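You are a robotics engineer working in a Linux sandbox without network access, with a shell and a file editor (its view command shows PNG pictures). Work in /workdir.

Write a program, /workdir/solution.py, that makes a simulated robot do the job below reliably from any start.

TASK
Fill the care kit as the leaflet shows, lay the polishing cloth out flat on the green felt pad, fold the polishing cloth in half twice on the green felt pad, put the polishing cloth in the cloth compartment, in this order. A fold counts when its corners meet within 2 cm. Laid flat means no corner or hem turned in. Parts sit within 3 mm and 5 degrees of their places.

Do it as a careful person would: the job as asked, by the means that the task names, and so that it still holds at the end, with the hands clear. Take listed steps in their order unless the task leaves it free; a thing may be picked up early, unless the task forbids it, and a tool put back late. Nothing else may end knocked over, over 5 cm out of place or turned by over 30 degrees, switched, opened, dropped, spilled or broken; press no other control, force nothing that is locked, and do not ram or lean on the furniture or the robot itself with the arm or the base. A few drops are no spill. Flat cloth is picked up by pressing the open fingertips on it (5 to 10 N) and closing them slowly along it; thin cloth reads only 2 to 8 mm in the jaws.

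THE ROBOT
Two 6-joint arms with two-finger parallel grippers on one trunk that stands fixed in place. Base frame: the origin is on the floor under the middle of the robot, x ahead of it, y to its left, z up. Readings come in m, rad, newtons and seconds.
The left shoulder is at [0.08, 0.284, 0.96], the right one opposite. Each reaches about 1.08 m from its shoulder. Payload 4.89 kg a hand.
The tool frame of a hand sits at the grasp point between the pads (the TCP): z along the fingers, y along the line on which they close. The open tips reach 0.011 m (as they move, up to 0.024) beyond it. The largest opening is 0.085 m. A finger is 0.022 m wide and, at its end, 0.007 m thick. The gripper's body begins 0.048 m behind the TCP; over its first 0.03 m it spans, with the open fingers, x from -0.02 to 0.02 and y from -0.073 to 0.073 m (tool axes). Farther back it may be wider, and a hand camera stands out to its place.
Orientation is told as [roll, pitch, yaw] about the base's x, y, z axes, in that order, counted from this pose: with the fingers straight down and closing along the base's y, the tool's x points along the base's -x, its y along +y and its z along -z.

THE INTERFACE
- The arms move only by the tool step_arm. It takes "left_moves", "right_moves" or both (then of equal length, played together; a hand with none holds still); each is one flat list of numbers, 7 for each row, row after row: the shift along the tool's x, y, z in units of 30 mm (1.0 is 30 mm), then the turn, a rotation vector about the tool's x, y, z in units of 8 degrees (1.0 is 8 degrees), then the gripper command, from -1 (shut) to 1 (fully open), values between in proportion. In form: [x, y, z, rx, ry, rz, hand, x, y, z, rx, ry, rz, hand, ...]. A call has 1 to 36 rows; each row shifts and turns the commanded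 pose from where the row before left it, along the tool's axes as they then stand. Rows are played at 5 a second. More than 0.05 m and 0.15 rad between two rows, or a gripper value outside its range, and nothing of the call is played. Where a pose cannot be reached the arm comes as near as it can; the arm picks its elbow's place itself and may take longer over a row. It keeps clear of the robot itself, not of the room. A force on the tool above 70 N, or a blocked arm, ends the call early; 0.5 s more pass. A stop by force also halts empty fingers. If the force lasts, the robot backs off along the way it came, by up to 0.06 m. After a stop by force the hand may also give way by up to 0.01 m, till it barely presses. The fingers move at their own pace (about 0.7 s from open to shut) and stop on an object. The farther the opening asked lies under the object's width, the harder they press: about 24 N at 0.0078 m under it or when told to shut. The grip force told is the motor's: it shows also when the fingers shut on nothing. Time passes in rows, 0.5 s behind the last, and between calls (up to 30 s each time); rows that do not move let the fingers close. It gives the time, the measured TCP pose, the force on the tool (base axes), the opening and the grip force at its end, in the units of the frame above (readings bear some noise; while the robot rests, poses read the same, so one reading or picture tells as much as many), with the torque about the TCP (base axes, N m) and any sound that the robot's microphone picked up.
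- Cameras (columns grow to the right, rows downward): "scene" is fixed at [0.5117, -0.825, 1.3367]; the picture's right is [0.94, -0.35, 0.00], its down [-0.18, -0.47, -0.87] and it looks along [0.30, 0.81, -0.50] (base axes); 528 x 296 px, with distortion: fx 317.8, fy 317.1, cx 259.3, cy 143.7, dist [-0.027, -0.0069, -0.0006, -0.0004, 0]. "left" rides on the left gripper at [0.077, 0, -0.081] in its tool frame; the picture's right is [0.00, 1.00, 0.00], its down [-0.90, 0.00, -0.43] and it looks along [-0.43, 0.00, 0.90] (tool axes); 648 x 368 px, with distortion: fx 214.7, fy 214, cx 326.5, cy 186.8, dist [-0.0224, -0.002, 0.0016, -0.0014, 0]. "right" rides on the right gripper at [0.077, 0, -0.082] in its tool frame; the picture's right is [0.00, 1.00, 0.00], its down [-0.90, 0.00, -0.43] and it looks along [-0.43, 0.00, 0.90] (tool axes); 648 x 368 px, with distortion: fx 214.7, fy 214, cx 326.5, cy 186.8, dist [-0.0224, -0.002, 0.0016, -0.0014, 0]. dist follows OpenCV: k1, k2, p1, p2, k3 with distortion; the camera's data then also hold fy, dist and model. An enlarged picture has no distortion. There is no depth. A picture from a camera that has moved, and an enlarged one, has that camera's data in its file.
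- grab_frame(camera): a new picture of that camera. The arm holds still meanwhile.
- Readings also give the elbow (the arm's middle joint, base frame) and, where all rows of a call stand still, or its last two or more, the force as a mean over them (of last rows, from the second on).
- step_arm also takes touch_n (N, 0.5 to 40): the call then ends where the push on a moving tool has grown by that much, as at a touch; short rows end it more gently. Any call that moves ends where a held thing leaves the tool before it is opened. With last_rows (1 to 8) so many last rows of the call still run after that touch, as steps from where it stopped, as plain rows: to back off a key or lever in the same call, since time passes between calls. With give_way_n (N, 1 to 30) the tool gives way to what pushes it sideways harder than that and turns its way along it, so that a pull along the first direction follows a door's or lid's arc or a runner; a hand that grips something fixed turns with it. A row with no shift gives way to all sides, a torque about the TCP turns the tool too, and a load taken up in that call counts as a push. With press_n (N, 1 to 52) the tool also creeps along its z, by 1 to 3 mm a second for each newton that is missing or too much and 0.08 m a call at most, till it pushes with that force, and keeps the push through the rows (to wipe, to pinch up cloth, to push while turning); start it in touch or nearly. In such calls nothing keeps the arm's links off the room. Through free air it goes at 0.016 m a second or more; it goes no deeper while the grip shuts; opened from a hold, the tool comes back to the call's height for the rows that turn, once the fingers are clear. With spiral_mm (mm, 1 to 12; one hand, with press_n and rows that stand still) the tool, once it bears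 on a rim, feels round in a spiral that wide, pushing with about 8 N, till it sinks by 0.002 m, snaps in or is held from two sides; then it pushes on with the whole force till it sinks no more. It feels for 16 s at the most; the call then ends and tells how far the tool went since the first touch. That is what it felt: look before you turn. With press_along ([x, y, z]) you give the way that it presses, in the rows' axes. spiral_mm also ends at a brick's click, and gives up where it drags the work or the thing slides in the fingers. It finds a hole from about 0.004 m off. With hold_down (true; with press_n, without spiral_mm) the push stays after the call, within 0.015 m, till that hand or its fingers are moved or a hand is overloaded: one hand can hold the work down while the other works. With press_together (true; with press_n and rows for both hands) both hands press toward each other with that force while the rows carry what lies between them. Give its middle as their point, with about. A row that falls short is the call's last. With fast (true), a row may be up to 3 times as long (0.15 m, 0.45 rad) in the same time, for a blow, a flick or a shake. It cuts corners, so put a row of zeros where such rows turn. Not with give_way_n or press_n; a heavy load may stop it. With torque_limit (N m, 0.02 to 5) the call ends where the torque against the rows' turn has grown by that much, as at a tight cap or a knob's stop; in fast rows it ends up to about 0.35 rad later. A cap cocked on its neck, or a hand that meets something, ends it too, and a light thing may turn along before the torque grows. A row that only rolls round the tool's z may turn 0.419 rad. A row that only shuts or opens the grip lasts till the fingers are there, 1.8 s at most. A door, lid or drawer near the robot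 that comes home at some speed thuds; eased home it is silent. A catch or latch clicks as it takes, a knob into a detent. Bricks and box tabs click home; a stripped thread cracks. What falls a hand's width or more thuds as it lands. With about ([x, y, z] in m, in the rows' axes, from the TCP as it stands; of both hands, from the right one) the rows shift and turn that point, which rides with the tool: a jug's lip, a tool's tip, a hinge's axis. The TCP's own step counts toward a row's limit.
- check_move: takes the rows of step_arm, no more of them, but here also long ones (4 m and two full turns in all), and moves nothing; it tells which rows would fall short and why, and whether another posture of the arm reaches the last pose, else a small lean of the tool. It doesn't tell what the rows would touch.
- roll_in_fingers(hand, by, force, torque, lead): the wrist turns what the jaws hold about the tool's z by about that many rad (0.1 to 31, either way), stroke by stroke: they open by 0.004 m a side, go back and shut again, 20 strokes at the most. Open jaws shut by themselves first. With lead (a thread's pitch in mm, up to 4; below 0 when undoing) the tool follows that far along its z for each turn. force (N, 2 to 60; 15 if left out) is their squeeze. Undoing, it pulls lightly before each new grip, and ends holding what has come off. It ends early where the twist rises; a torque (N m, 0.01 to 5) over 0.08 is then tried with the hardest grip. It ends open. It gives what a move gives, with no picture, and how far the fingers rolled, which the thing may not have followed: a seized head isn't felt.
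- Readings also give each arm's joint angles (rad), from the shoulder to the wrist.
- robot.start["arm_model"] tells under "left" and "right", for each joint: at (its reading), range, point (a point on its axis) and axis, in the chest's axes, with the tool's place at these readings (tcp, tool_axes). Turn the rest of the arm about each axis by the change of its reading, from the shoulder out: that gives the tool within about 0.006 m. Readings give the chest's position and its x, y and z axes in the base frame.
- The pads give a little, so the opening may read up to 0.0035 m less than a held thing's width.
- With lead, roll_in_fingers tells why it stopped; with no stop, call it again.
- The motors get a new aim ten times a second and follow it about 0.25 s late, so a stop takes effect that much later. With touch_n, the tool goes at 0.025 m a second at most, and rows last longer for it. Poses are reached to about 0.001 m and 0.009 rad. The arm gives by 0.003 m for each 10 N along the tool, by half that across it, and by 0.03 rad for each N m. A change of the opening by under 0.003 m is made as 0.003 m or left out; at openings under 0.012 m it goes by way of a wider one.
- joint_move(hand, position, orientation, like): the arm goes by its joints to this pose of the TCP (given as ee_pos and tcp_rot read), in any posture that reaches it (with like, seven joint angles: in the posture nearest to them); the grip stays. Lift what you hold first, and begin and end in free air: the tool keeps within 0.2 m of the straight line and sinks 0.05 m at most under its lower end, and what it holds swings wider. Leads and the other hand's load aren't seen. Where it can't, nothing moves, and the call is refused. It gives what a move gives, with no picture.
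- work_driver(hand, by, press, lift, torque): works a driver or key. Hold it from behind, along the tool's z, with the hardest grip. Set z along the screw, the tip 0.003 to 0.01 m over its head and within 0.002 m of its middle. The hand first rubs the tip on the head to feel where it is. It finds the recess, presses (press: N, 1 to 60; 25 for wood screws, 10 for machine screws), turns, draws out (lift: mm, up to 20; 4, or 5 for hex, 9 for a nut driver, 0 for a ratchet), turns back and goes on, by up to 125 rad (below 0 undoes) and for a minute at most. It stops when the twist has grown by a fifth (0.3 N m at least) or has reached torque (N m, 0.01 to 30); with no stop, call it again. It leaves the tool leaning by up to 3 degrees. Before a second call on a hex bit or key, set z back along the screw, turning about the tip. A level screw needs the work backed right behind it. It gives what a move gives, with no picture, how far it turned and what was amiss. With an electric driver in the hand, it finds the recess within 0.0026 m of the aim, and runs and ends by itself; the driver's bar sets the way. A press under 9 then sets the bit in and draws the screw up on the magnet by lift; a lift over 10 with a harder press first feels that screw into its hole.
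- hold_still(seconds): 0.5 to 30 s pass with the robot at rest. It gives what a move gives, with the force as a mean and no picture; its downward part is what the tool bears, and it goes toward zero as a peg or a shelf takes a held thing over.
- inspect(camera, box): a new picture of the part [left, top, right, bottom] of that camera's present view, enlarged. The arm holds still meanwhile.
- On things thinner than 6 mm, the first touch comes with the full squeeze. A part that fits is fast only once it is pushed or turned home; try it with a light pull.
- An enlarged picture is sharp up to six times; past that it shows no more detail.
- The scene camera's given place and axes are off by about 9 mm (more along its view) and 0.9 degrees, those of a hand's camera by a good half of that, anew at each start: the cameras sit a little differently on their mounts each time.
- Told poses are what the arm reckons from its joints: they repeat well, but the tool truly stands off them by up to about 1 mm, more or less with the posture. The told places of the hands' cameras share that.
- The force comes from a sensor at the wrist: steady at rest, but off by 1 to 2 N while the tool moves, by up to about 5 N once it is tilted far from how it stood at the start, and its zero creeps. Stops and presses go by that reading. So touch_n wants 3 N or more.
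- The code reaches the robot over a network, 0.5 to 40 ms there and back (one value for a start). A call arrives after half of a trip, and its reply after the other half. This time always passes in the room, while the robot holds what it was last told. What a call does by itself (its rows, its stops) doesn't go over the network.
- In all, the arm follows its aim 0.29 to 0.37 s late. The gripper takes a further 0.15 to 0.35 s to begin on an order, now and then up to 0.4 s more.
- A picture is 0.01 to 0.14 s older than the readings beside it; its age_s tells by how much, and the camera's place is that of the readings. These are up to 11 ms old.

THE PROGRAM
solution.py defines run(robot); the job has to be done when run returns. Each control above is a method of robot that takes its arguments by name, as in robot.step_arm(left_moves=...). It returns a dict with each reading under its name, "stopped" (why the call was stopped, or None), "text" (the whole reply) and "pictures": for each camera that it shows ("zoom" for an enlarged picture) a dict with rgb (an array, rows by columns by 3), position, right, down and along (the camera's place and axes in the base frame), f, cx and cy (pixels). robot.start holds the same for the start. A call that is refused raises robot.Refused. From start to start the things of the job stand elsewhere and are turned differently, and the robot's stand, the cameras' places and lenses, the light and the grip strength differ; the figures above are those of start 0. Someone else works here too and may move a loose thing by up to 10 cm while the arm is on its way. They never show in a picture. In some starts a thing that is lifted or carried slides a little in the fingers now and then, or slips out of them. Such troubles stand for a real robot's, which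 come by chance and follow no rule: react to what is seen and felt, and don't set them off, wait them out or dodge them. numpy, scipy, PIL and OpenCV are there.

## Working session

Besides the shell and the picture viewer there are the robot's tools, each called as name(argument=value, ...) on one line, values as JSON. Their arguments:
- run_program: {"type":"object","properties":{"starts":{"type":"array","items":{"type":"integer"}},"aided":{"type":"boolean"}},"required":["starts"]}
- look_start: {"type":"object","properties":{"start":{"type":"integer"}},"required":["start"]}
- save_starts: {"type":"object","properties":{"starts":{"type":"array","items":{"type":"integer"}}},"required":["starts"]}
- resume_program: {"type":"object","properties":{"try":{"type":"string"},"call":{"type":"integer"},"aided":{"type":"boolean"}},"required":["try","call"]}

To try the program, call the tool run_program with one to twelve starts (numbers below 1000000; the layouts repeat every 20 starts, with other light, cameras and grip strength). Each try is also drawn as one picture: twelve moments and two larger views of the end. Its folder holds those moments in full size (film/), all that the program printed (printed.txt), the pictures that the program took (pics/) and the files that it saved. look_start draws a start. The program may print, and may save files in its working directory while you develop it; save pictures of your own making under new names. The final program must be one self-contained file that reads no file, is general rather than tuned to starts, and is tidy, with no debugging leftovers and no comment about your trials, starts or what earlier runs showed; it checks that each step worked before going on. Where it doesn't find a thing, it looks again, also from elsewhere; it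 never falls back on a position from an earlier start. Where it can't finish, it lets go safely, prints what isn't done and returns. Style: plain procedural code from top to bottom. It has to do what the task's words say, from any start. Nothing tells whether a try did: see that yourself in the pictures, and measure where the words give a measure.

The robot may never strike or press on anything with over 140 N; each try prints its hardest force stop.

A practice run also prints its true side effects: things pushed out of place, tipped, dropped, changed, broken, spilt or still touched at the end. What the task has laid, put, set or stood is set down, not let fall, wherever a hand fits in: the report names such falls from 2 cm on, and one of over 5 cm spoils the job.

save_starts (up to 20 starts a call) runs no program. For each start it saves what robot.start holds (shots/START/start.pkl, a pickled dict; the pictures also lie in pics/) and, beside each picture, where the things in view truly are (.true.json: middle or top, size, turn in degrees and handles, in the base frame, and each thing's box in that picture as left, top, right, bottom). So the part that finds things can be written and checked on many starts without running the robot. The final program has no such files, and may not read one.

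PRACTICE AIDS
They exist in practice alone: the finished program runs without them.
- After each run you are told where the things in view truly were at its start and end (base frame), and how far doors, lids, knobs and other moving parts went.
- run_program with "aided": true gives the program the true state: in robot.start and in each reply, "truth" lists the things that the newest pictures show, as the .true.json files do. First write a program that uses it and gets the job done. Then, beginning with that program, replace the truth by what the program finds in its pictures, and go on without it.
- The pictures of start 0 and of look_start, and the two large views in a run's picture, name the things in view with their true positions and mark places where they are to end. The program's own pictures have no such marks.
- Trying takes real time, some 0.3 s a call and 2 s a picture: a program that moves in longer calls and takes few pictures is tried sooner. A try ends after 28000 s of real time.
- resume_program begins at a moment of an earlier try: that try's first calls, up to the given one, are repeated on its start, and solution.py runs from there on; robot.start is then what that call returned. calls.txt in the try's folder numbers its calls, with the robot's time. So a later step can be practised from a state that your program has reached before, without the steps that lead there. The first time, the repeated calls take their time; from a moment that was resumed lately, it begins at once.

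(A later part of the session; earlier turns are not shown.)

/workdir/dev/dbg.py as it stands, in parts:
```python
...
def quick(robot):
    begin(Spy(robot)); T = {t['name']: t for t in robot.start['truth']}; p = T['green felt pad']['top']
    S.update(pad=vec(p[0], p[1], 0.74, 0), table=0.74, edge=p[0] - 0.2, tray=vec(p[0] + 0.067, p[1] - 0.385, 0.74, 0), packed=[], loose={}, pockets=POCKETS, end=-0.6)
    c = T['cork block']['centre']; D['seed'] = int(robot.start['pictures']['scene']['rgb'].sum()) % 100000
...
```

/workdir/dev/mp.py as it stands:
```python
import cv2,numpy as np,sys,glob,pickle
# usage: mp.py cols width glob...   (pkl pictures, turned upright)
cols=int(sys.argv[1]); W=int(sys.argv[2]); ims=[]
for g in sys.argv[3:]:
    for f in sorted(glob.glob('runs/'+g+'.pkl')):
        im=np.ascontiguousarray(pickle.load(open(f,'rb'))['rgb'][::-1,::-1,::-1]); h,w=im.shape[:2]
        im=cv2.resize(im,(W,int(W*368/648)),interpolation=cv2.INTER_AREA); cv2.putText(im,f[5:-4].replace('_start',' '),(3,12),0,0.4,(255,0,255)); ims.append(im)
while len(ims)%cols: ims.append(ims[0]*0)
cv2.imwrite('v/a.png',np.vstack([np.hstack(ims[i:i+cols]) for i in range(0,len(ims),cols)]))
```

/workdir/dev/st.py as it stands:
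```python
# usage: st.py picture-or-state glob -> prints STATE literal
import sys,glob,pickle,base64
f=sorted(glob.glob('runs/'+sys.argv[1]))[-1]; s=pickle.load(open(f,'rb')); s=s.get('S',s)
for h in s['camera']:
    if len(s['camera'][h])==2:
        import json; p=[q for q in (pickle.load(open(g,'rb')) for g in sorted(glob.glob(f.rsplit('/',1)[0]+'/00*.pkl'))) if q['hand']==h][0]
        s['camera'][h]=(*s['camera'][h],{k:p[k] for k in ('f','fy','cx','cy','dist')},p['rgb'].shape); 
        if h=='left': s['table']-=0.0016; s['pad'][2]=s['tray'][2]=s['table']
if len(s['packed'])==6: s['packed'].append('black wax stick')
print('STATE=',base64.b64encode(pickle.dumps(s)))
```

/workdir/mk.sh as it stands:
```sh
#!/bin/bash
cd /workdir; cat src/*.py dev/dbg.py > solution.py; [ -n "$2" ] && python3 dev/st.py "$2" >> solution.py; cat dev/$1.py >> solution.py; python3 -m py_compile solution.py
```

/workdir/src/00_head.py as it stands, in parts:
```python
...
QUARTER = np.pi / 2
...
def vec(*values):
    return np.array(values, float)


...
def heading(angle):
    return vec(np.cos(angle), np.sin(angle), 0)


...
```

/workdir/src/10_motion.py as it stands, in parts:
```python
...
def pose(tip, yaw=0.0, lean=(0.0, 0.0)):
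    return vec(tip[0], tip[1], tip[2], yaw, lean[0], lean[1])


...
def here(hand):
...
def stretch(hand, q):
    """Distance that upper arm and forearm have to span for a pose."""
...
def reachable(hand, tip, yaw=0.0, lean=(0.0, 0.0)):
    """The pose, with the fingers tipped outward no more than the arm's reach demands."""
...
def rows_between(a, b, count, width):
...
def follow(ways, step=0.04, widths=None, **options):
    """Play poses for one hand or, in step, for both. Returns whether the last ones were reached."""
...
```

run_program(starts=[3,9,4,6], aided=true)

```text
start 3: the program ran to its end; ended at 114 s after 61 calls; force stops 0; side effects: polishing cloth is still touched; picture: runs/036_start3/film.png
truly, at the start (base frame, m): cork block middle [0.653, -0.134, 0.755], turned -90.0 degrees; wax tin middle [0.653, -0.056, 0.756], turned 169.0 degrees; wax brush middle [0.694, -0.377, 0.77], turned 8.0 degrees; oil bottle middle [0.668, -0.221, 0.786], turned -110.0 degrees; yellow wax stick middle [0.636, -0.363, 0.771], turned -131.0 degrees; red wax stick middle [0.735, -0.537, 0.771], turned -172.0 degrees; black wax stick middle [0.673, -0.459, 0.771], turned -133.0 degrees; polishing cloth middle [0.787, 0.511, 0.757], its own corners [[0.694, 0.546, 0.741], [0.695, 0.467, 0.749], [0.872, 0.515, 0.741], [0.86, 0.607, 0.743]], 28% lying open; green felt pad top [0.795, 0.165, 0.743], turned -90.0 degrees; cloth compartment top [0.862, -0.15, 0.746], turned -90.0 degrees; care kit tray middle [0.862, -0.22, 0.757], turned -90.0 degrees
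truly, at the end (base frame, m): cork block middle [0.653, -0.134, 0.755], turned -90.0 degrees; wax tin middle [0.653, -0.056, 0.756], turned 169.0 degrees; wax brush middle [0.694, -0.377, 0.77], turned 8.0 degrees; oil bottle middle [0.668, -0.221, 0.786], turned -110.0 degrees; yellow wax stick middle [0.636, -0.363, 0.771], turned -131.0 degrees; red wax stick middle [0.735, -0.537, 0.771], turned -172.0 degrees; black wax stick middle [0.673, -0.459, 0.771], turned -133.0 degrees; polishing cloth middle [0.701, 0.215, 0.741], its own corners [[0.693, 0.405, 0.741], [0.875, 0.235, 0.778], [0.654, 0.071, 0.757], [0.584, 0.213, 0.646]], 75% lying open; green felt pad top [0.795, 0.165, 0.743], turned -90.0 degrees; cloth compartment top [0.862, -0.15, 0.746], turned -90.0 degrees
grasp True 0.0014
draw 0 yaw -1.57 slant 0.35 seam 169/170 gap 0.066/0.056 ok True open 0.6 w1 [-0.189, -0.205, -0.033] w2 [-0.245, -0.012, -0.027] tail [-0.313, 0.008, -0.124] F [-1.3, 0.0, 1.0] w 0.0014 t 94
draw 1 yaw -1.57 slant 0.35 seam -20/-24 gap 0.099/0.098 ok True open 0.39 w1 [-0.229, -0.122, -0.034] w2 [-0.268, -0.017, -0.037] tail [-0.331, 0.037, -0.102] F [-1.6, 0.3, 0.1] w 0.0014 t 160
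draw 2 yaw 1.57 slant 0.35 seam 152/153 gap 0.076/0.062 ok True open 0.44 w1 [-0.208, 0.168, -0.038] w2 [-0.242, 0.106, -0.028] tail [-0.316, -0.075, -0.09] F [-0.7, -0.8, -0.6] w 0.0014 t 226
draw 3 yaw -1.57 slant 0.8 seam 3/11 gap 0.082/0.084 ok True open 0.72 w1 [-0.235, -0.114, -0.034] w2 [-0.185, 0.167, -0.037] tail [-0.306, -0.031, -0.13] F [-1.1, -0.4, 0.5] w 0.0014 t 310
draw 4 yaw 1.57 slant 0.8 seam -159/-166 gap 0.046/0.044 ok True open 0.81 w1 [-0.175, 0.216, -0.038] w2 [-0.195, -0.161, -0.035] tail [-0.285, 0.026, -0.132] F [-1.0, 0.1, -1.1] w 0.0014 t 387
draw 5 yaw 1.57 slant 0.35 seam -39/-40 gap 0.002/0.010 ok True open 0.54 w1 [-0.227, -0.053, -0.034] w2 [-0.217, -0.135, -0.034] tail [-0.302, 0.111, -0.106] F [-0.2, -0.6, -0.2] w 0.0014 t 441
draw 6 yaw -1.57 slant 0.35 seam 147/141 gap 0.022/0.012 ok True open 0.75 w1 [-0.221, -0.164, -0.021] w2 [-0.182, 0.17, -0.037] tail [-0.291, -0.022, -0.132] F [-0.5, 0.0, 0.5] w 0.0014 t 494

start 9: the program ran to its end; ended at 124 s after 63 calls; force stops 0; side effects: none; picture: runs/036_start9/film.png
truly, at the start (base frame, m): cork block middle [0.683, -0.308, 0.755], turned -81.0 degrees; wax tin middle [0.653, -0.19, 0.756], turned -100.0 degrees; wax brush middle [0.663, -0.402, 0.77], turned 107.0 degrees; oil bottle middle [0.723, -0.177, 0.786], turned -174.0 degrees; yellow wax stick middle [0.704, -0.62, 0.771], turned 46.0 degrees; red wax stick middle [0.72, -0.23, 0.771], turned -95.0 degrees; black wax stick middle [0.698, -0.546, 0.771], turned -170.0 degrees; polishing cloth middle [0.758, 0.36, 0.756], its own corners [[0.654, 0.396, 0.743], [0.664, 0.324, 0.751], [0.854, 0.337, 0.741], [0.802, 0.465, 0.741]], 30% lying open; green felt pad top [0.795, 0.065, 0.743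], turned -90.0 degrees; cloth compartment top [0.862, -0.25, 0.746], turned -90.0 degrees; care kit tray middle [0.862, -0.32, 0.757], turned -90.0 degrees
truly, at the end (base frame, m): cork block middle [0.683, -0.308, 0.755], turned -81.0 degrees; wax tin middle [0.653, -0.19, 0.756], turned -100.0 degrees; wax brush middle [0.663, -0.402, 0.77], turned 107.0 degrees; oil bottle middle [0.723, -0.177, 0.786], turned -174.0 degrees; yellow wax stick middle [0.704, -0.62, 0.771], turned 46.0 degrees; red wax stick middle [0.72, -0.23, 0.771], turned -95.0 degrees; black wax stick middle [0.698, -0.546, 0.771], turned -170.0 degrees; polishing cloth middle [0.616, 0.123, 0.711], its own corners [[0.593, -0.056, 0.743], [0.698, 0.026, 0.744], [0.632, 0.305, 0.741], [0.584, 0.149, 0.534]], 39% lying open; green felt pad top [0.795, 0.065, 0.743], turned -90.0 degrees; cloth compartment top [0.862, -0.25, 0.746], turned -90.0 degrees
grasp True 0.0016
draw 0 yaw -1.57 slant 0.35 seam 177/180 gap 0.039/0.038 ok True open 0.82 w1 [-0.183, -0.207, -0.026] w2 [-0.188, 0.181, -0.028] tail [-0.289, -0.019, -0.131] F [-0.1, 0.2, -0.7] w 0.0016 t 86
draw 1 yaw 1.57 slant 0.8 seam -170/-170 gap 0.079/0.076 ok True open 0.84 w1 [-0.181, 0.21, -0.027] w2 [-0.191, -0.181, -0.024] tail [-0.293, 0.019, -0.13] F [-0.4, 1.2, 1.1] w 0.0016 t 165
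draw 2 yaw -1.57 slant 0.8 seam 141/139 gap 0.047/0.051 ok True open 0.75 w1 [-0.192, -0.197, -0.026] w2 [-0.188, 0.176, -0.029] tail [-0.3, -0.012, -0.156] F [-4.1, 0.1, -0.8] w 0.0016 t 238
draw 3 yaw 1.57 slant 0.35 seam 163/150 gap 0.058/0.056 ok True open 0.82 w1 [-0.178, 0.211, -0.028] w2 [-0.191, -0.176, -0.025] tail [-0.298, 0.024, -0.132] F [-0.9, 1.3, 1.2] w 0.0016 t 317
draw 4 yaw -1.57 slant 0.35 seam -171/-159 gap 0.004/0.007 ok True open 0.82 w1 [-0.183, -0.209, -0.026] w2 [-0.188, 0.179, -0.029] tail [-0.286, -0.018, -0.133] F [-0.2, 0.2, -0.9] w 0.0016 t 395
draw 5 yaw 1.57 slant 0.8 seam 136/81 gap 0.098/0.089 ok False open 0.36 w1 [-0.023, 0.276, -0.004] w2 [-0.062, -0.068, 0.001] tail [-0.058, 0.132, -0.211] F [-0.9, 0.5, 0.8] w 0.0 t 464
draw 6 yaw -1.57 slant 0.8 seam -71/109 gap 0.147/0.346 ok True open 0.39 w1 [-0.066, 0.279, -0.003] w2 [-0.105, -0.082, -0.001] tail [-0.114, 0.123, -0.21] F [-0.1, 0.0, -1.1] w 0.0 t 493

start 4: the program ran to its end; ended at 118 s after 62 calls; force stops 0; side effects: polishing cloth is still touched; picture: runs/036_start4/film.png
truly, at the start (base frame, m): cork block middle [0.689, -0.104, 0.755], turned -93.0 degrees; wax tin middle [0.712, -0.344, 0.756], turned 77.0 degrees; wax brush middle [0.627, -0.329, 0.77], turned -93.0 degrees; oil bottle middle [0.614, -0.265, 0.786], turned -2.0 degrees; yellow wax stick middle [0.714, -0.506, 0.771], turned -4.0 degrees; red wax stick middle [0.717, -0.261, 0.771], turned 30.0 degrees; black wax stick middle [0.898, -0.5, 0.771], turned -16.0 degrees; polishing cloth middle [0.872, 0.438, 0.757], its own corners [[0.802, 0.449, 0.741], [0.786, 0.383, 0.749], [0.955, 0.456, 0.741], [0.882, 0.538, 0.741]], 25% lying open; green felt pad top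 [0.795, 0.115, 0.743], turned -90.0 degrees; cloth compartment top [0.862, -0.2, 0.746], turned -90.0 degrees; care kit tray middle [0.862, -0.27, 0.757], turned -90.0 degrees
truly, at the end (base frame, m): cork block middle [0.689, -0.104, 0.755], turned -93.0 degrees; wax tin middle [0.712, -0.344, 0.756], turned 77.0 degrees; wax brush middle [0.627, -0.329, 0.77], turned -93.0 degrees; oil bottle middle [0.614, -0.265, 0.786], turned -2.0 degrees; yellow wax stick middle [0.714, -0.506, 0.771], turned -4.0 degrees; red wax stick middle [0.717, -0.261, 0.771], turned 30.0 degrees; black wax stick middle [0.898, -0.5, 0.771], turned -16.0 degrees; polishing cloth middle [0.697, 0.164, 0.739], its own corners [[0.688, 0.357, 0.741], [0.875, 0.181, 0.773], [0.695, -0.028, 0.744], [0.575, 0.16, 0.638]], 82% lying open; green felt pad top [0.795, 0.115, 0.743], turned -90.0 degrees; cloth compartment top [0.862, -0.2, 0.746], turned -90.0 degrees
grasp True 0.0016
draw 0 yaw -1.57 slant 0.8 seam 148/136 gap 0.052/0.044 ok True open 0.82 w1 [-0.183, -0.21, -0.029] w2 [-0.181, 0.176, -0.03] tail [-0.305, -0.022, -0.131] F [0.9, 0.7, -0.7] w 0.0016 t 89
draw 1 yaw 1.57 slant 0.8 seam -153/-139 gap 0.019/0.016 ok True open 0.81 w1 [-0.178, 0.212, -0.032] w2 [-0.189, -0.175, -0.029] tail [-0.282, 0.022, -0.134] F [-0.3, -1.6, -0.3] w 0.0016 t 165
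draw 2 yaw -1.57 slant 0.8 seam 154/150 gap 0.053/0.049 ok True open 0.82 w1 [-0.183, -0.209, -0.028] w2 [-0.184, 0.179, -0.03] tail [-0.29, -0.015, -0.134] F [0.9, 1.2, -0.4] w 0.0016 t 233
draw 3 yaw -1.57 slant 0.35 seam 14/18 gap 0.055/0.053 ok True open 0.38 w1 [-0.255, -0.064, -0.028] w2 [-0.268, 0.01, -0.03] tail [-0.329, 0.083, -0.085] F [1.1, 0.8, -0.5] w 0.0016 t 295
draw 4 yaw -1.57 slant 0.8 seam 25/21 gap 0.076/0.078 ok True open 0.72 w1 [-0.243, -0.104, -0.029] w2 [-0.189, 0.175, -0.032] tail [-0.295, -0.022, -0.136] F [1.1, 1.4, -0.9] w 0.0016 t 355
draw 5 yaw 1.57 slant 0.8 seam -148/-151 gap 0.068/0.074 ok True open 0.82 w1 [-0.178, 0.21, -0.032] w2 [-0.188, -0.176, -0.029] tail [-0.285, 0.02, -0.136] F [-0.1, -1.5, -0.5] w 0.0016 t 425
draw 6 yaw -1.57 slant 0.35 seam 179/178 gap 0.058/0.048 ok True open 0.82 w1 [-0.18, -0.209, -0.029] w2 [-0.187, 0.176, -0.032] tail [-0.3, -0.021, -0.135] F [0.8, 1.9, -0.6] w 0.0016 t 479

start 6: the program ran to its end; ended at 118 s after 62 calls; force stops 0; side effects: polishing cloth is still touched; picture: runs/036_start6/film.png
truly, at the start (base frame, m): cork block middle [0.671, -0.163, 0.755], turned -71.0 degrees; wax tin middle [0.676, -0.055, 0.756], turned -82.0 degrees; wax brush middle [0.715, -0.524, 0.77], turned -51.0 degrees; oil bottle middle [0.717, -0.283, 0.786], turned 118.0 degrees; yellow wax stick middle [0.636, -0.459, 0.771], turned 116.0 degrees; red wax stick middle [0.653, -0.281, 0.771], turned -88.0 degrees; black wax stick middle [0.652, -0.358, 0.771], turned -99.0 degrees; polishing cloth middle [0.813, 0.548, 0.755], its own corners [[0.731, 0.549, 0.741], [0.729, 0.48, 0.75], [0.919, 0.574, 0.741], [0.802, 0.639, 0.741]], 29% lying open; green felt pad top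 [0.795, 0.165, 0.743], turned -90.0 degrees; cloth compartment top [0.862, -0.15, 0.746], turned -90.0 degrees; care kit tray middle [0.862, -0.22, 0.757], turned -90.0 degrees
truly, at the end (base frame, m): cork block middle [0.671, -0.163, 0.755], turned -71.0 degrees; wax tin middle [0.676, -0.055, 0.756], turned -82.0 degrees; wax brush middle [0.715, -0.524, 0.77], turned -51.0 degrees; oil bottle middle [0.717, -0.283, 0.786], turned 118.0 degrees; yellow wax stick middle [0.636, -0.459, 0.771], turned 116.0 degrees; red wax stick middle [0.653, -0.281, 0.771], turned -88.0 degrees; black wax stick middle [0.652, -0.358, 0.771], turned -99.0 degrees; polishing cloth middle [0.687, 0.216, 0.748], its own corners [[0.609, 0.203, 0.743], [0.875, 0.231, 0.772], [0.612, 0.184, 0.743], [0.566, 0.26, 0.652]], 31% lying open; green felt pad top [0.795, 0.165, 0.743], turned -90.0 degrees; cloth compartment top [0.862, -0.15, 0.746], turned -90.0 degrees
grasp True 0.0015
draw 0 yaw -1.57 slant 0.8 seam 142/150 gap 0.028/0.027 ok True open 0.8 w1 [-0.186, -0.207, -0.027] w2 [-0.183, 0.175, -0.03] tail [-0.29, -0.015, -0.132] F [0.3, 0.0, 0.7] w 0.0015 t 88
draw 1 yaw -1.57 slant 0.8 seam 48/27 gap 0.014/0.006 ok True open 0.59 w1 [-0.252, 0.005, -0.028] w2 [-0.207, 0.155, -0.029] tail [-0.296, -0.066, -0.129] F [-0.2, -0.7, 0.2] w 0.0015 t 147
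draw 2 yaw 1.57 slant 0.35 seam -126/-103 gap 0.063/0.054 ok True open 0.48 w1 [-0.214, -0.097, -0.029] w2 [-0.219, -0.142, -0.029] tail [-0.328, 0.084, -0.107] F [-0.9, 0.0, 0.9] w 0.0015 t 215
draw 3 yaw -1.57 slant 0.8 seam 39/38 gap 0.010/0.011 ok True open 0.6 w1 [-0.253, 0.005, -0.029] w2 [-0.208, 0.156, -0.031] tail [-0.302, -0.067, -0.13] F [0.0, -0.3, 1.2] w 0.0015 t 294
draw 4 yaw 1.57 slant 0.35 seam -110/-107 gap 0.065/0.059 ok True open 0.51 w1 [-0.221, -0.079, -0.028] w2 [-0.216, -0.148, -0.028] tail [-0.314, 0.079, -0.118] F [-0.8, 0.2, 0.5] w 0.0015 t 368
draw 5 yaw -1.57 slant 0.35 seam 89/80 gap 0.064/0.067 ok True open 0.53 w1 [-0.229, 0.076, -0.03] w2 [-0.216, 0.146, -0.032] tail [-0.317, -0.099, -0.109] F [-0.2, -0.3, 0.0] w 0.0015 t 431
draw 6 yaw -1.57 slant 0.35 seam 3/5 gap 0.080/0.074 ok True open 0.31 w1 [-0.263, -0.047, -0.029] w2 [-0.266, -0.028, -0.029] tail [-0.309, 0.029, -0.12] F [0.1, -0.4, 0.6] w 0.0015 t 474
```

```bash
cd /workdir && sed -n '44,56p' runs/036_start9/log.txt | cut -c1-330; python3 dev/mp.py 7 200 '036_start3/*spy*' '036_start9/*spy*' '036_start4/*spy*' '036_start6/*spy*'
```

```text
(no output)
```

View /workdir/v/a.png

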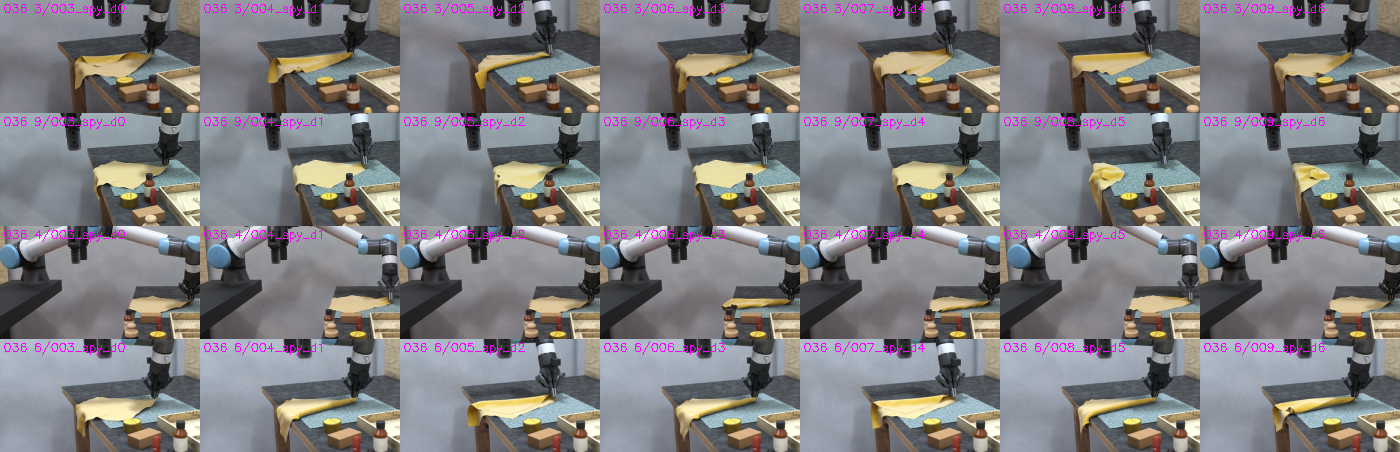

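```bash
cd /workdir && ls runs/036_start9/ | head -30; wc runs/036_start9/log.txt; tail -22 runs/036_start9/log.txt | cut -c1-300
```

```text
001_wrapped.pkl
002_wrapped.pkl
003_spy_d0.pkl
004_spy_d1.pkl
005_spy_d2.pkl
006_spy_d3.pkl
007_spy_d4.pkl
008_spy_d5.pkl
009_spy_d6.pkl
calls.txt
film
film.png
log.txt
pics
printed.txt
solution.py
  42  551 3955 runs/036_start9/log.txt
#29 t=56.6  l q=[0.7158, 0.1251, 0.76, -1.578, 0.0058, 0.803] F=[0.7, 0.7, -3.6] w=0.0016  
#30 t=58.9  l q=[0.874, 0.1253, 0.7595, -1.5711, 0.0153, 0.388] F=[-4.1, 0.1, -0.8] w=0.0016  
#32 t=66.9  l q=[0.4757, 0.1232, 0.9554, 1.5715, 0.0031, -0.349] F=[-0.4, 1.2, 1.7] w=0.0016  
#33 t=67.9  l q=[0.4759, 0.1231, 0.8894, 1.5715, 0.0031, -0.349] F=[0.3, 0.7, 0.5] w=0.0016  
#35 t=70.2  l q=[0.5603, 0.125, 0.7648, 1.5715, 0.0031, -0.349] F=[-0.5, 1.2, 0.9] w=0.0016  
#37 t=72.6  l q=[0.7144, 0.1254, 0.7593, 1.5715, 0.0031, -0.349] F=[-1.2, 0.0, 1.2] w=0.0016  
#38 t=75.1  l q=[0.8747, 0.1255, 0.7587, 1.568, -0.0059, -0.4] F=[-0.9, 1.3, 1.2] w=0.0016  
#40 t=83.0  l q=[0.4759, 0.124, 0.9572, -1.5641, -0.0071, 0.347] F=[0.0, -0.6, -1.0] w=0.0016  
#41 t=84.0  l q=[0.4759, 0.1241, 0.8909, -1.5648, -0.0088, 0.347] F=[-0.1, -0.1, -1.1] w=0.0016  
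#43 t=86.4  l q=[0.5601, 0.1244, 0.7652, -1.5717, -0.0016, 0.345] F=[-0.4, -0.3, -0.9] w=0.0016  
#45 t=88.7  l q=[0.7158, 0.1245, 0.7609, -1.5756, 0.0103, 0.352] F=[-0.7, 0.0, -0.8] w=0.0016  
#46 t=91.1  l q=[0.8754, 0.1258, 0.7593, -1.5674, 0.0148, 0.3931] F=[-0.2, 0.2, -0.9] w=0.0016  
#48 t=99.0  l q=[0.4744, 0.124, 1.0559, 1.569, -0.0014, -0.798] F=[0.0, 2.3, 0.7] w=0.0016  
#49 t=100.7  l q=[0.4741, 0.1251, 0.8909, 1.569, -0.0014, -0.798] F=[0.4, 1.9, 1.2] w=0.0016  
#51 t=103.0  l q=[0.5598, 0.1249, 0.765, 1.5723, -0.0019, -0.796] F=[0.1, 2.6, 1.7] w=0.0016  
#53 t=105.3  l q=[0.7155, 0.1258, 0.7602, 1.5768, 0.0064, -0.8] F=[-0.5, 2.4, 1.4] w=0.0016  
#54 t=107.6  l q=[0.874, 0.1239, 0.7601, 1.57, -0.0051, -0.4] F=[-0.9, 0.5, 0.8] w=0.0 stopped in row 8 (left hand): the held thing left the tool; the commanded pose is now the  
#56 t=115.5  l q=[0.4745, 0.1247, 1.055, -1.5677, -0.0048, 0.805] F=[0.3, 0.7, -2.2] w=0.0  
#57 t=117.2  l q=[0.4748, 0.125, 0.8905, -1.5681, -0.0037, 0.805] F=[0.8, 0.6, -2.5] w=0.0  
#59 t=119.5  l q=[0.5598, 0.1238, 0.7652, -1.572, 0.001, 0.794] F=[1.0, 0.6, -3.0] w=0.0  
#61 t=121.8  l q=[0.7154, 0.1245, 0.7599, -1.5698, 0.0008, 0.803] F=[0.3, 1.3, -3.2] w=0.0  
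#62 t=124.1  l q=[0.8744, 0.1252, 0.7595, -1.5714, 0.0116, 0.391] F=[-0.1, 0.0, -1.1] w=0.0  
```

```bash
cd /workdir && python3 dev/mp.py 2 700 '036_start9/005*' '036_start9/008*' '036_start9/007*' '035_start40/005*'; tail -5 runs/036_start9/calls.txt | cut -c1-300
```

```text
59 119.5 s step_arm
60 119.5 s inspect
61 121.8 s step_arm
62 124.1 s step_arm
63 124.1 s inspect
```

View /workdir/v/a.png

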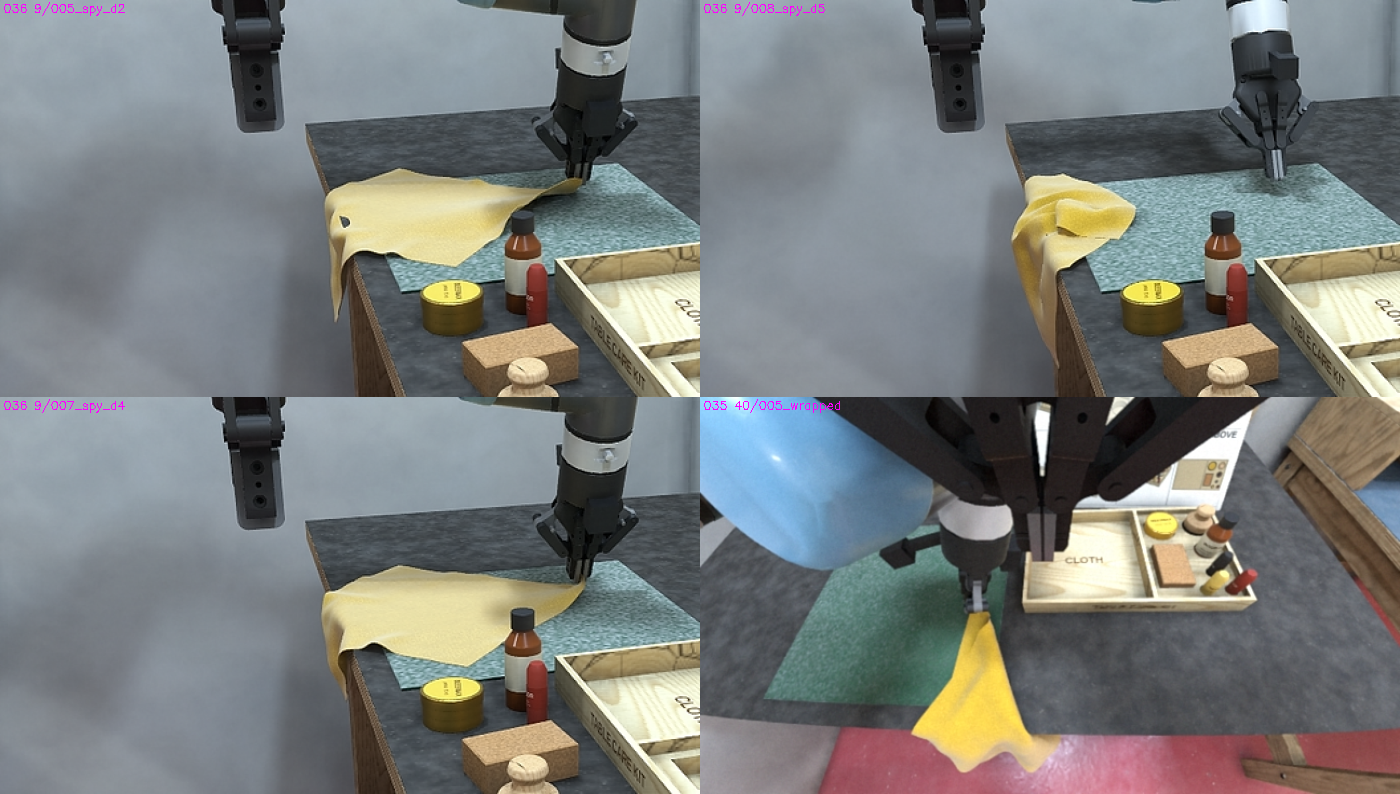

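```bash
cd /workdir && cat > dev/r_chk.py <<'E'
def run(robot):
    quick(robot)
    follow({'left':[pose(vec(0.75,0.3,0.95),-QUARTER)],'right':[pose(vec(0.75,0.0,0.95),QUARTER)]},0.048,widths=[0])
    def chk(ql,qr):
        r=robot.check_move(left_moves=sum(rows_between(here('left'),ql,2,0),[]),right_moves=sum(rows_between(here('right'),qr,2,0),[]))
        return r['text']
    first=True
    for px,py in ((0.795,0.065),(0.795,0.215),(0.845,0.065),(0.845,0.215)):
      e=px-0.2; yc=np.clip(0.15,py-0.055,py+0.055)
      for al in (10,20):
        a=np.radians(al); u=heading(a); v=heading(a+QUARTER)
        for rl,rr in ((0.2,0),(0.2,0.25),(0.35,0),(0.35,0.25),(0.5,0.0)):
          out=[]
          for back,z in ((0.17,0.17),(0.17,0.13),(0,0.01)):
            PR=vec(e+0.016,yc-0.1,0.743+z)+back*v
            qr=pose(PR,a,(rl*u+rr*v)[:2]); ql=reachable('left',PR+0.26*u,a-np.pi)
            t=chk(ql,qr)
            if first: print(t); first=False
            out.append(('MEET' if 'meet' in t else 'short' if 'short' in t else 'ok')+f"({np.linalg.norm(ql[4:]):.2f},{stretch('right',qr):.2f})")
          print(px,py,al,rl,rr,out)
E
./mk.sh r_chk && echo ok
```

```text
ok
```

run_program(starts=[3], aided=true)

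```text
start 3: the program ran to its end; ended at 7 s after 121 calls; force stops 0; side effects: none; picture: runs/037_start3/film.png
truly, at the start (base frame, m): cork block middle [0.653, -0.134, 0.755], turned -90.0 degrees; wax tin middle [0.653, -0.056, 0.756], turned 169.0 degrees; wax brush middle [0.694, -0.377, 0.77], turned 8.0 degrees; oil bottle middle [0.668, -0.221, 0.786], turned -110.0 degrees; yellow wax stick middle [0.636, -0.363, 0.771], turned -131.0 degrees; red wax stick middle [0.735, -0.537, 0.771], turned -172.0 degrees; black wax stick middle [0.673, -0.459, 0.771], turned -133.0 degrees; polishing cloth middle [0.787, 0.511, 0.757], its own corners [[0.694, 0.546, 0.741], [0.695, 0.467, 0.749], [0.872, 0.515, 0.741], [0.86, 0.607, 0.743]], 28% lying open; green felt pad top [0.795, 0.165, 0.743], turned -90.0 degrees; cloth compartment top [0.862, -0.15, 0.746], turned -90.0 degrees; care kit tray middle [0.862, -0.22, 0.757], turned -90.0 degrees
truly, at the end (base frame, m): cork block middle [0.653, -0.134, 0.755], turned -90.0 degrees; wax tin middle [0.653, -0.056, 0.756], turned 169.0 degrees; wax brush middle [0.694, -0.377, 0.77], turned 8.0 degrees; oil bottle middle [0.668, -0.221, 0.786], turned -110.0 degrees; yellow wax stick middle [0.636, -0.363, 0.771], turned -131.0 degrees; red wax stick middle [0.735, -0.537, 0.771], turned -172.0 degrees; black wax stick middle [0.673, -0.459, 0.771], turned -133.0 degrees; polishing cloth middle [0.787, 0.511, 0.757], its own corners [[0.694, 0.546, 0.741], [0.695, 0.467, 0.749], [0.872, 0.515, 0.741], [0.86, 0.607, 0.743]], 28% lying open; green felt pad top [0.795, 0.165, 0.743], turned -90.0 degrees; cloth compartment top [0.862, -0.15, 0.746], turned -90.0 degrees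; care kit tray middle [0.862, -0.22, 0.757], turned -90.0 degrees
.61)', 'ok(0.00,0.53)']
0.795 0.065 20 0.35 0 ['ok(0.00,0.62)', 'ok(0.00,0.61)', 'ok(0.00,0.51)']
0.795 0.065 20 0.35 0.25 ['ok(0.00,0.58)', 'ok(0.00,0.57)', 'ok(0.00,0.49)']
0.795 0.065 20 0.5 0.0 ['ok(0.00,0.58)', 'ok(0.00,0.58)', 'ok(0.00,0.48)']
0.795 0.215 10 0.2 0 ['ok(0.00,0.71)', 'ok(0.00,0.70)', 'ok(0.00,0.58)']
0.795 0.215 10 0.2 0.25 ['ok(0.00,0.67)', 'ok(0.00,0.66)', 'ok(0.00,0.54)']
0.795 0.215 10 0.35 0 ['ok(0.00,0.68)', 'ok(0.00,0.67)', 'ok(0.00,0.55)']
0.795 0.215 10 0.35 0.25 ['ok(0.00,0.64)', 'ok(0.00,0.63)', 'ok(0.00,0.51)']
0.795 0.215 10 0.5 0.0 ['ok(0.00,0.65)', 'ok(0.00,0.65)', 'ok(0.00,0.52)']
0.795 0.215 20 0.2 0 ['ok(0.00,0.68)', 'ok(0.00,0.67)', 'ok(0.00,0.57)']
0.795 0.215 20 0.2 0.25 ['ok(0.00,0.65)', 'ok(0.00,0.64)', 'ok(0.00,0.55)']
0.795 0.215 20 0.35 0 ['ok(0.00,0.65)', 'ok(0.00,0.64)', 'ok(0.00,0.54)']
0.795 0.215 20 0.35 0.25 ['ok(0.00,0.61)', 'ok(0.00,0.60)', 'ok(0.00,0.52)']
0.795 0.215 20 0.5 0.0 ['ok(0.00,0.62)', 'ok(0.00,0.61)', 'ok(0.00,0.51)']
0.845 0.065 10 0.2 0 ['ok(0.00,0.71)', 'ok(0.00,0.70)', 'ok(0.08,0.59)']
0.845 0.065 10 0.2 0.25 ['ok(0.00,0.67)', 'ok(0.00,0.66)', 'ok(0.08,0.56)']
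0.845 0.065 10 0.35 0 ['ok(0.00,0.68)', 'ok(0.00,0.67)', 'ok(0.08,0.56)']
0.845 0.065 10 0.35 0.25 ['ok(0.00,0.64)', 'ok(0.00,0.63)', 'ok(0.08,0.53)']
0.845 0.065 10 0.5 0.0 ['ok(0.00,0.65)', 'ok(0.00,0.64)', 'ok(0.08,0.53)']
0.845 0.065 20 0.2 0 ['ok(0.00,0.68)', 'ok(0.00,0.67)', 'ok(0.00,0.58)']
0.845 0.065 20 0.2 0.25 ['ok(0.00,0.65)', 'ok(0.00,0.64)', 'ok(0.00,0.57)']
0.845 0.065 20 0.35 0 ['ok(0.00,0.65)', 'ok(0.00,0.64)', 'ok(0.00,0.55)']
0.845 0.065 20 0.35 0.25 ['ok(0.00,0.61)', 'ok(0.00,0.61)', 'ok(0.00,0.53)']
0.845 0.065 20 0.5 0.0 ['ok(0.00,0.61)', 'ok(0.00,0.61)', 'ok(0.00,0.52)']
0.845 0.215 10 0.2 0 ['ok(0.00,0.74)', 'ok(0.00,0.73)', 'ok(0.02,0.61)']
0.845 0.215 10 0.2 0.25 ['ok(0.00,0.70)', 'ok(0.00,0.69)', 'ok(0.02,0.58)']
0.845 0.215 10 0.35 0 ['ok(0.00,0.71)', 'ok(0.00,0.70)', 'ok(0.02,0.58)']
0.845 0.215 10 0.35 0.25 ['ok(0.00,0.67)', 'ok(0.00,0.66)', 'ok(0.02,0.55)']
0.845 0.215 10 0.5 0.0 ['ok(0.00,0.68)', 'ok(0.00,0.67)', 'ok(0.02,0.56)']
0.845 0.215 20 0.2 0 ['ok(0.00,0.71)', 'ok(0.00,0.70)', 'ok(0.00,0.61)']
0.845 0.215 20 0.2 0.25 ['ok(0.00,0.68)', 'ok(0.00,0.67)', 'ok(0.00,0.59)']
0.845 0.215 20 0.35 0 ['ok(0.00,0.68)', 'ok(0.00,0.67)', 'ok(0.00,0.58)']
0.845 0.215 20 0.35 0.25 ['ok(0.00,0.64)', 'ok(0.00,0.64)', 'ok(0.00,0.56)']
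0.845 0.215 20 0.5 0.0 ['ok(0.00,0.65)', 'ok(0.00,0.64)', 'ok(0.00,0.55)']
```

```bash
cd /workdir && head -8 runs/037_start3/printed.txt | cut -c1-600; grep -c MEET runs/037_start3/printed.txt; grep -c short runs/037_start3/printed.txt
```

```text
every row is in reach
0.795 0.065 10 0.2 0 ['ok(0.00,0.68)', 'ok(0.00,0.67)', 'ok(0.00,0.55)']
0.795 0.065 10 0.2 0.25 ['ok(0.00,0.64)', 'ok(0.00,0.63)', 'ok(0.00,0.52)']
0.795 0.065 10 0.35 0 ['ok(0.00,0.65)', 'ok(0.00,0.64)', 'ok(0.00,0.52)']
0.795 0.065 10 0.35 0.25 ['ok(0.00,0.61)', 'ok(0.00,0.60)', 'ok(0.00,0.49)']
0.795 0.065 10 0.5 0.0 ['ok(0.00,0.62)', 'ok(0.00,0.61)', 'ok(0.00,0.49)']
0.795 0.065 20 0.2 0 ['ok(0.00,0.65)', 'ok(0.00,0.64)', 'ok(0.00,0.54)']
0.795 0.065 20 0.2 0.25 ['ok(0.00,0.62)', 'ok(0.00,0.61)', 'ok(0.00,0.53)']
0
0
```

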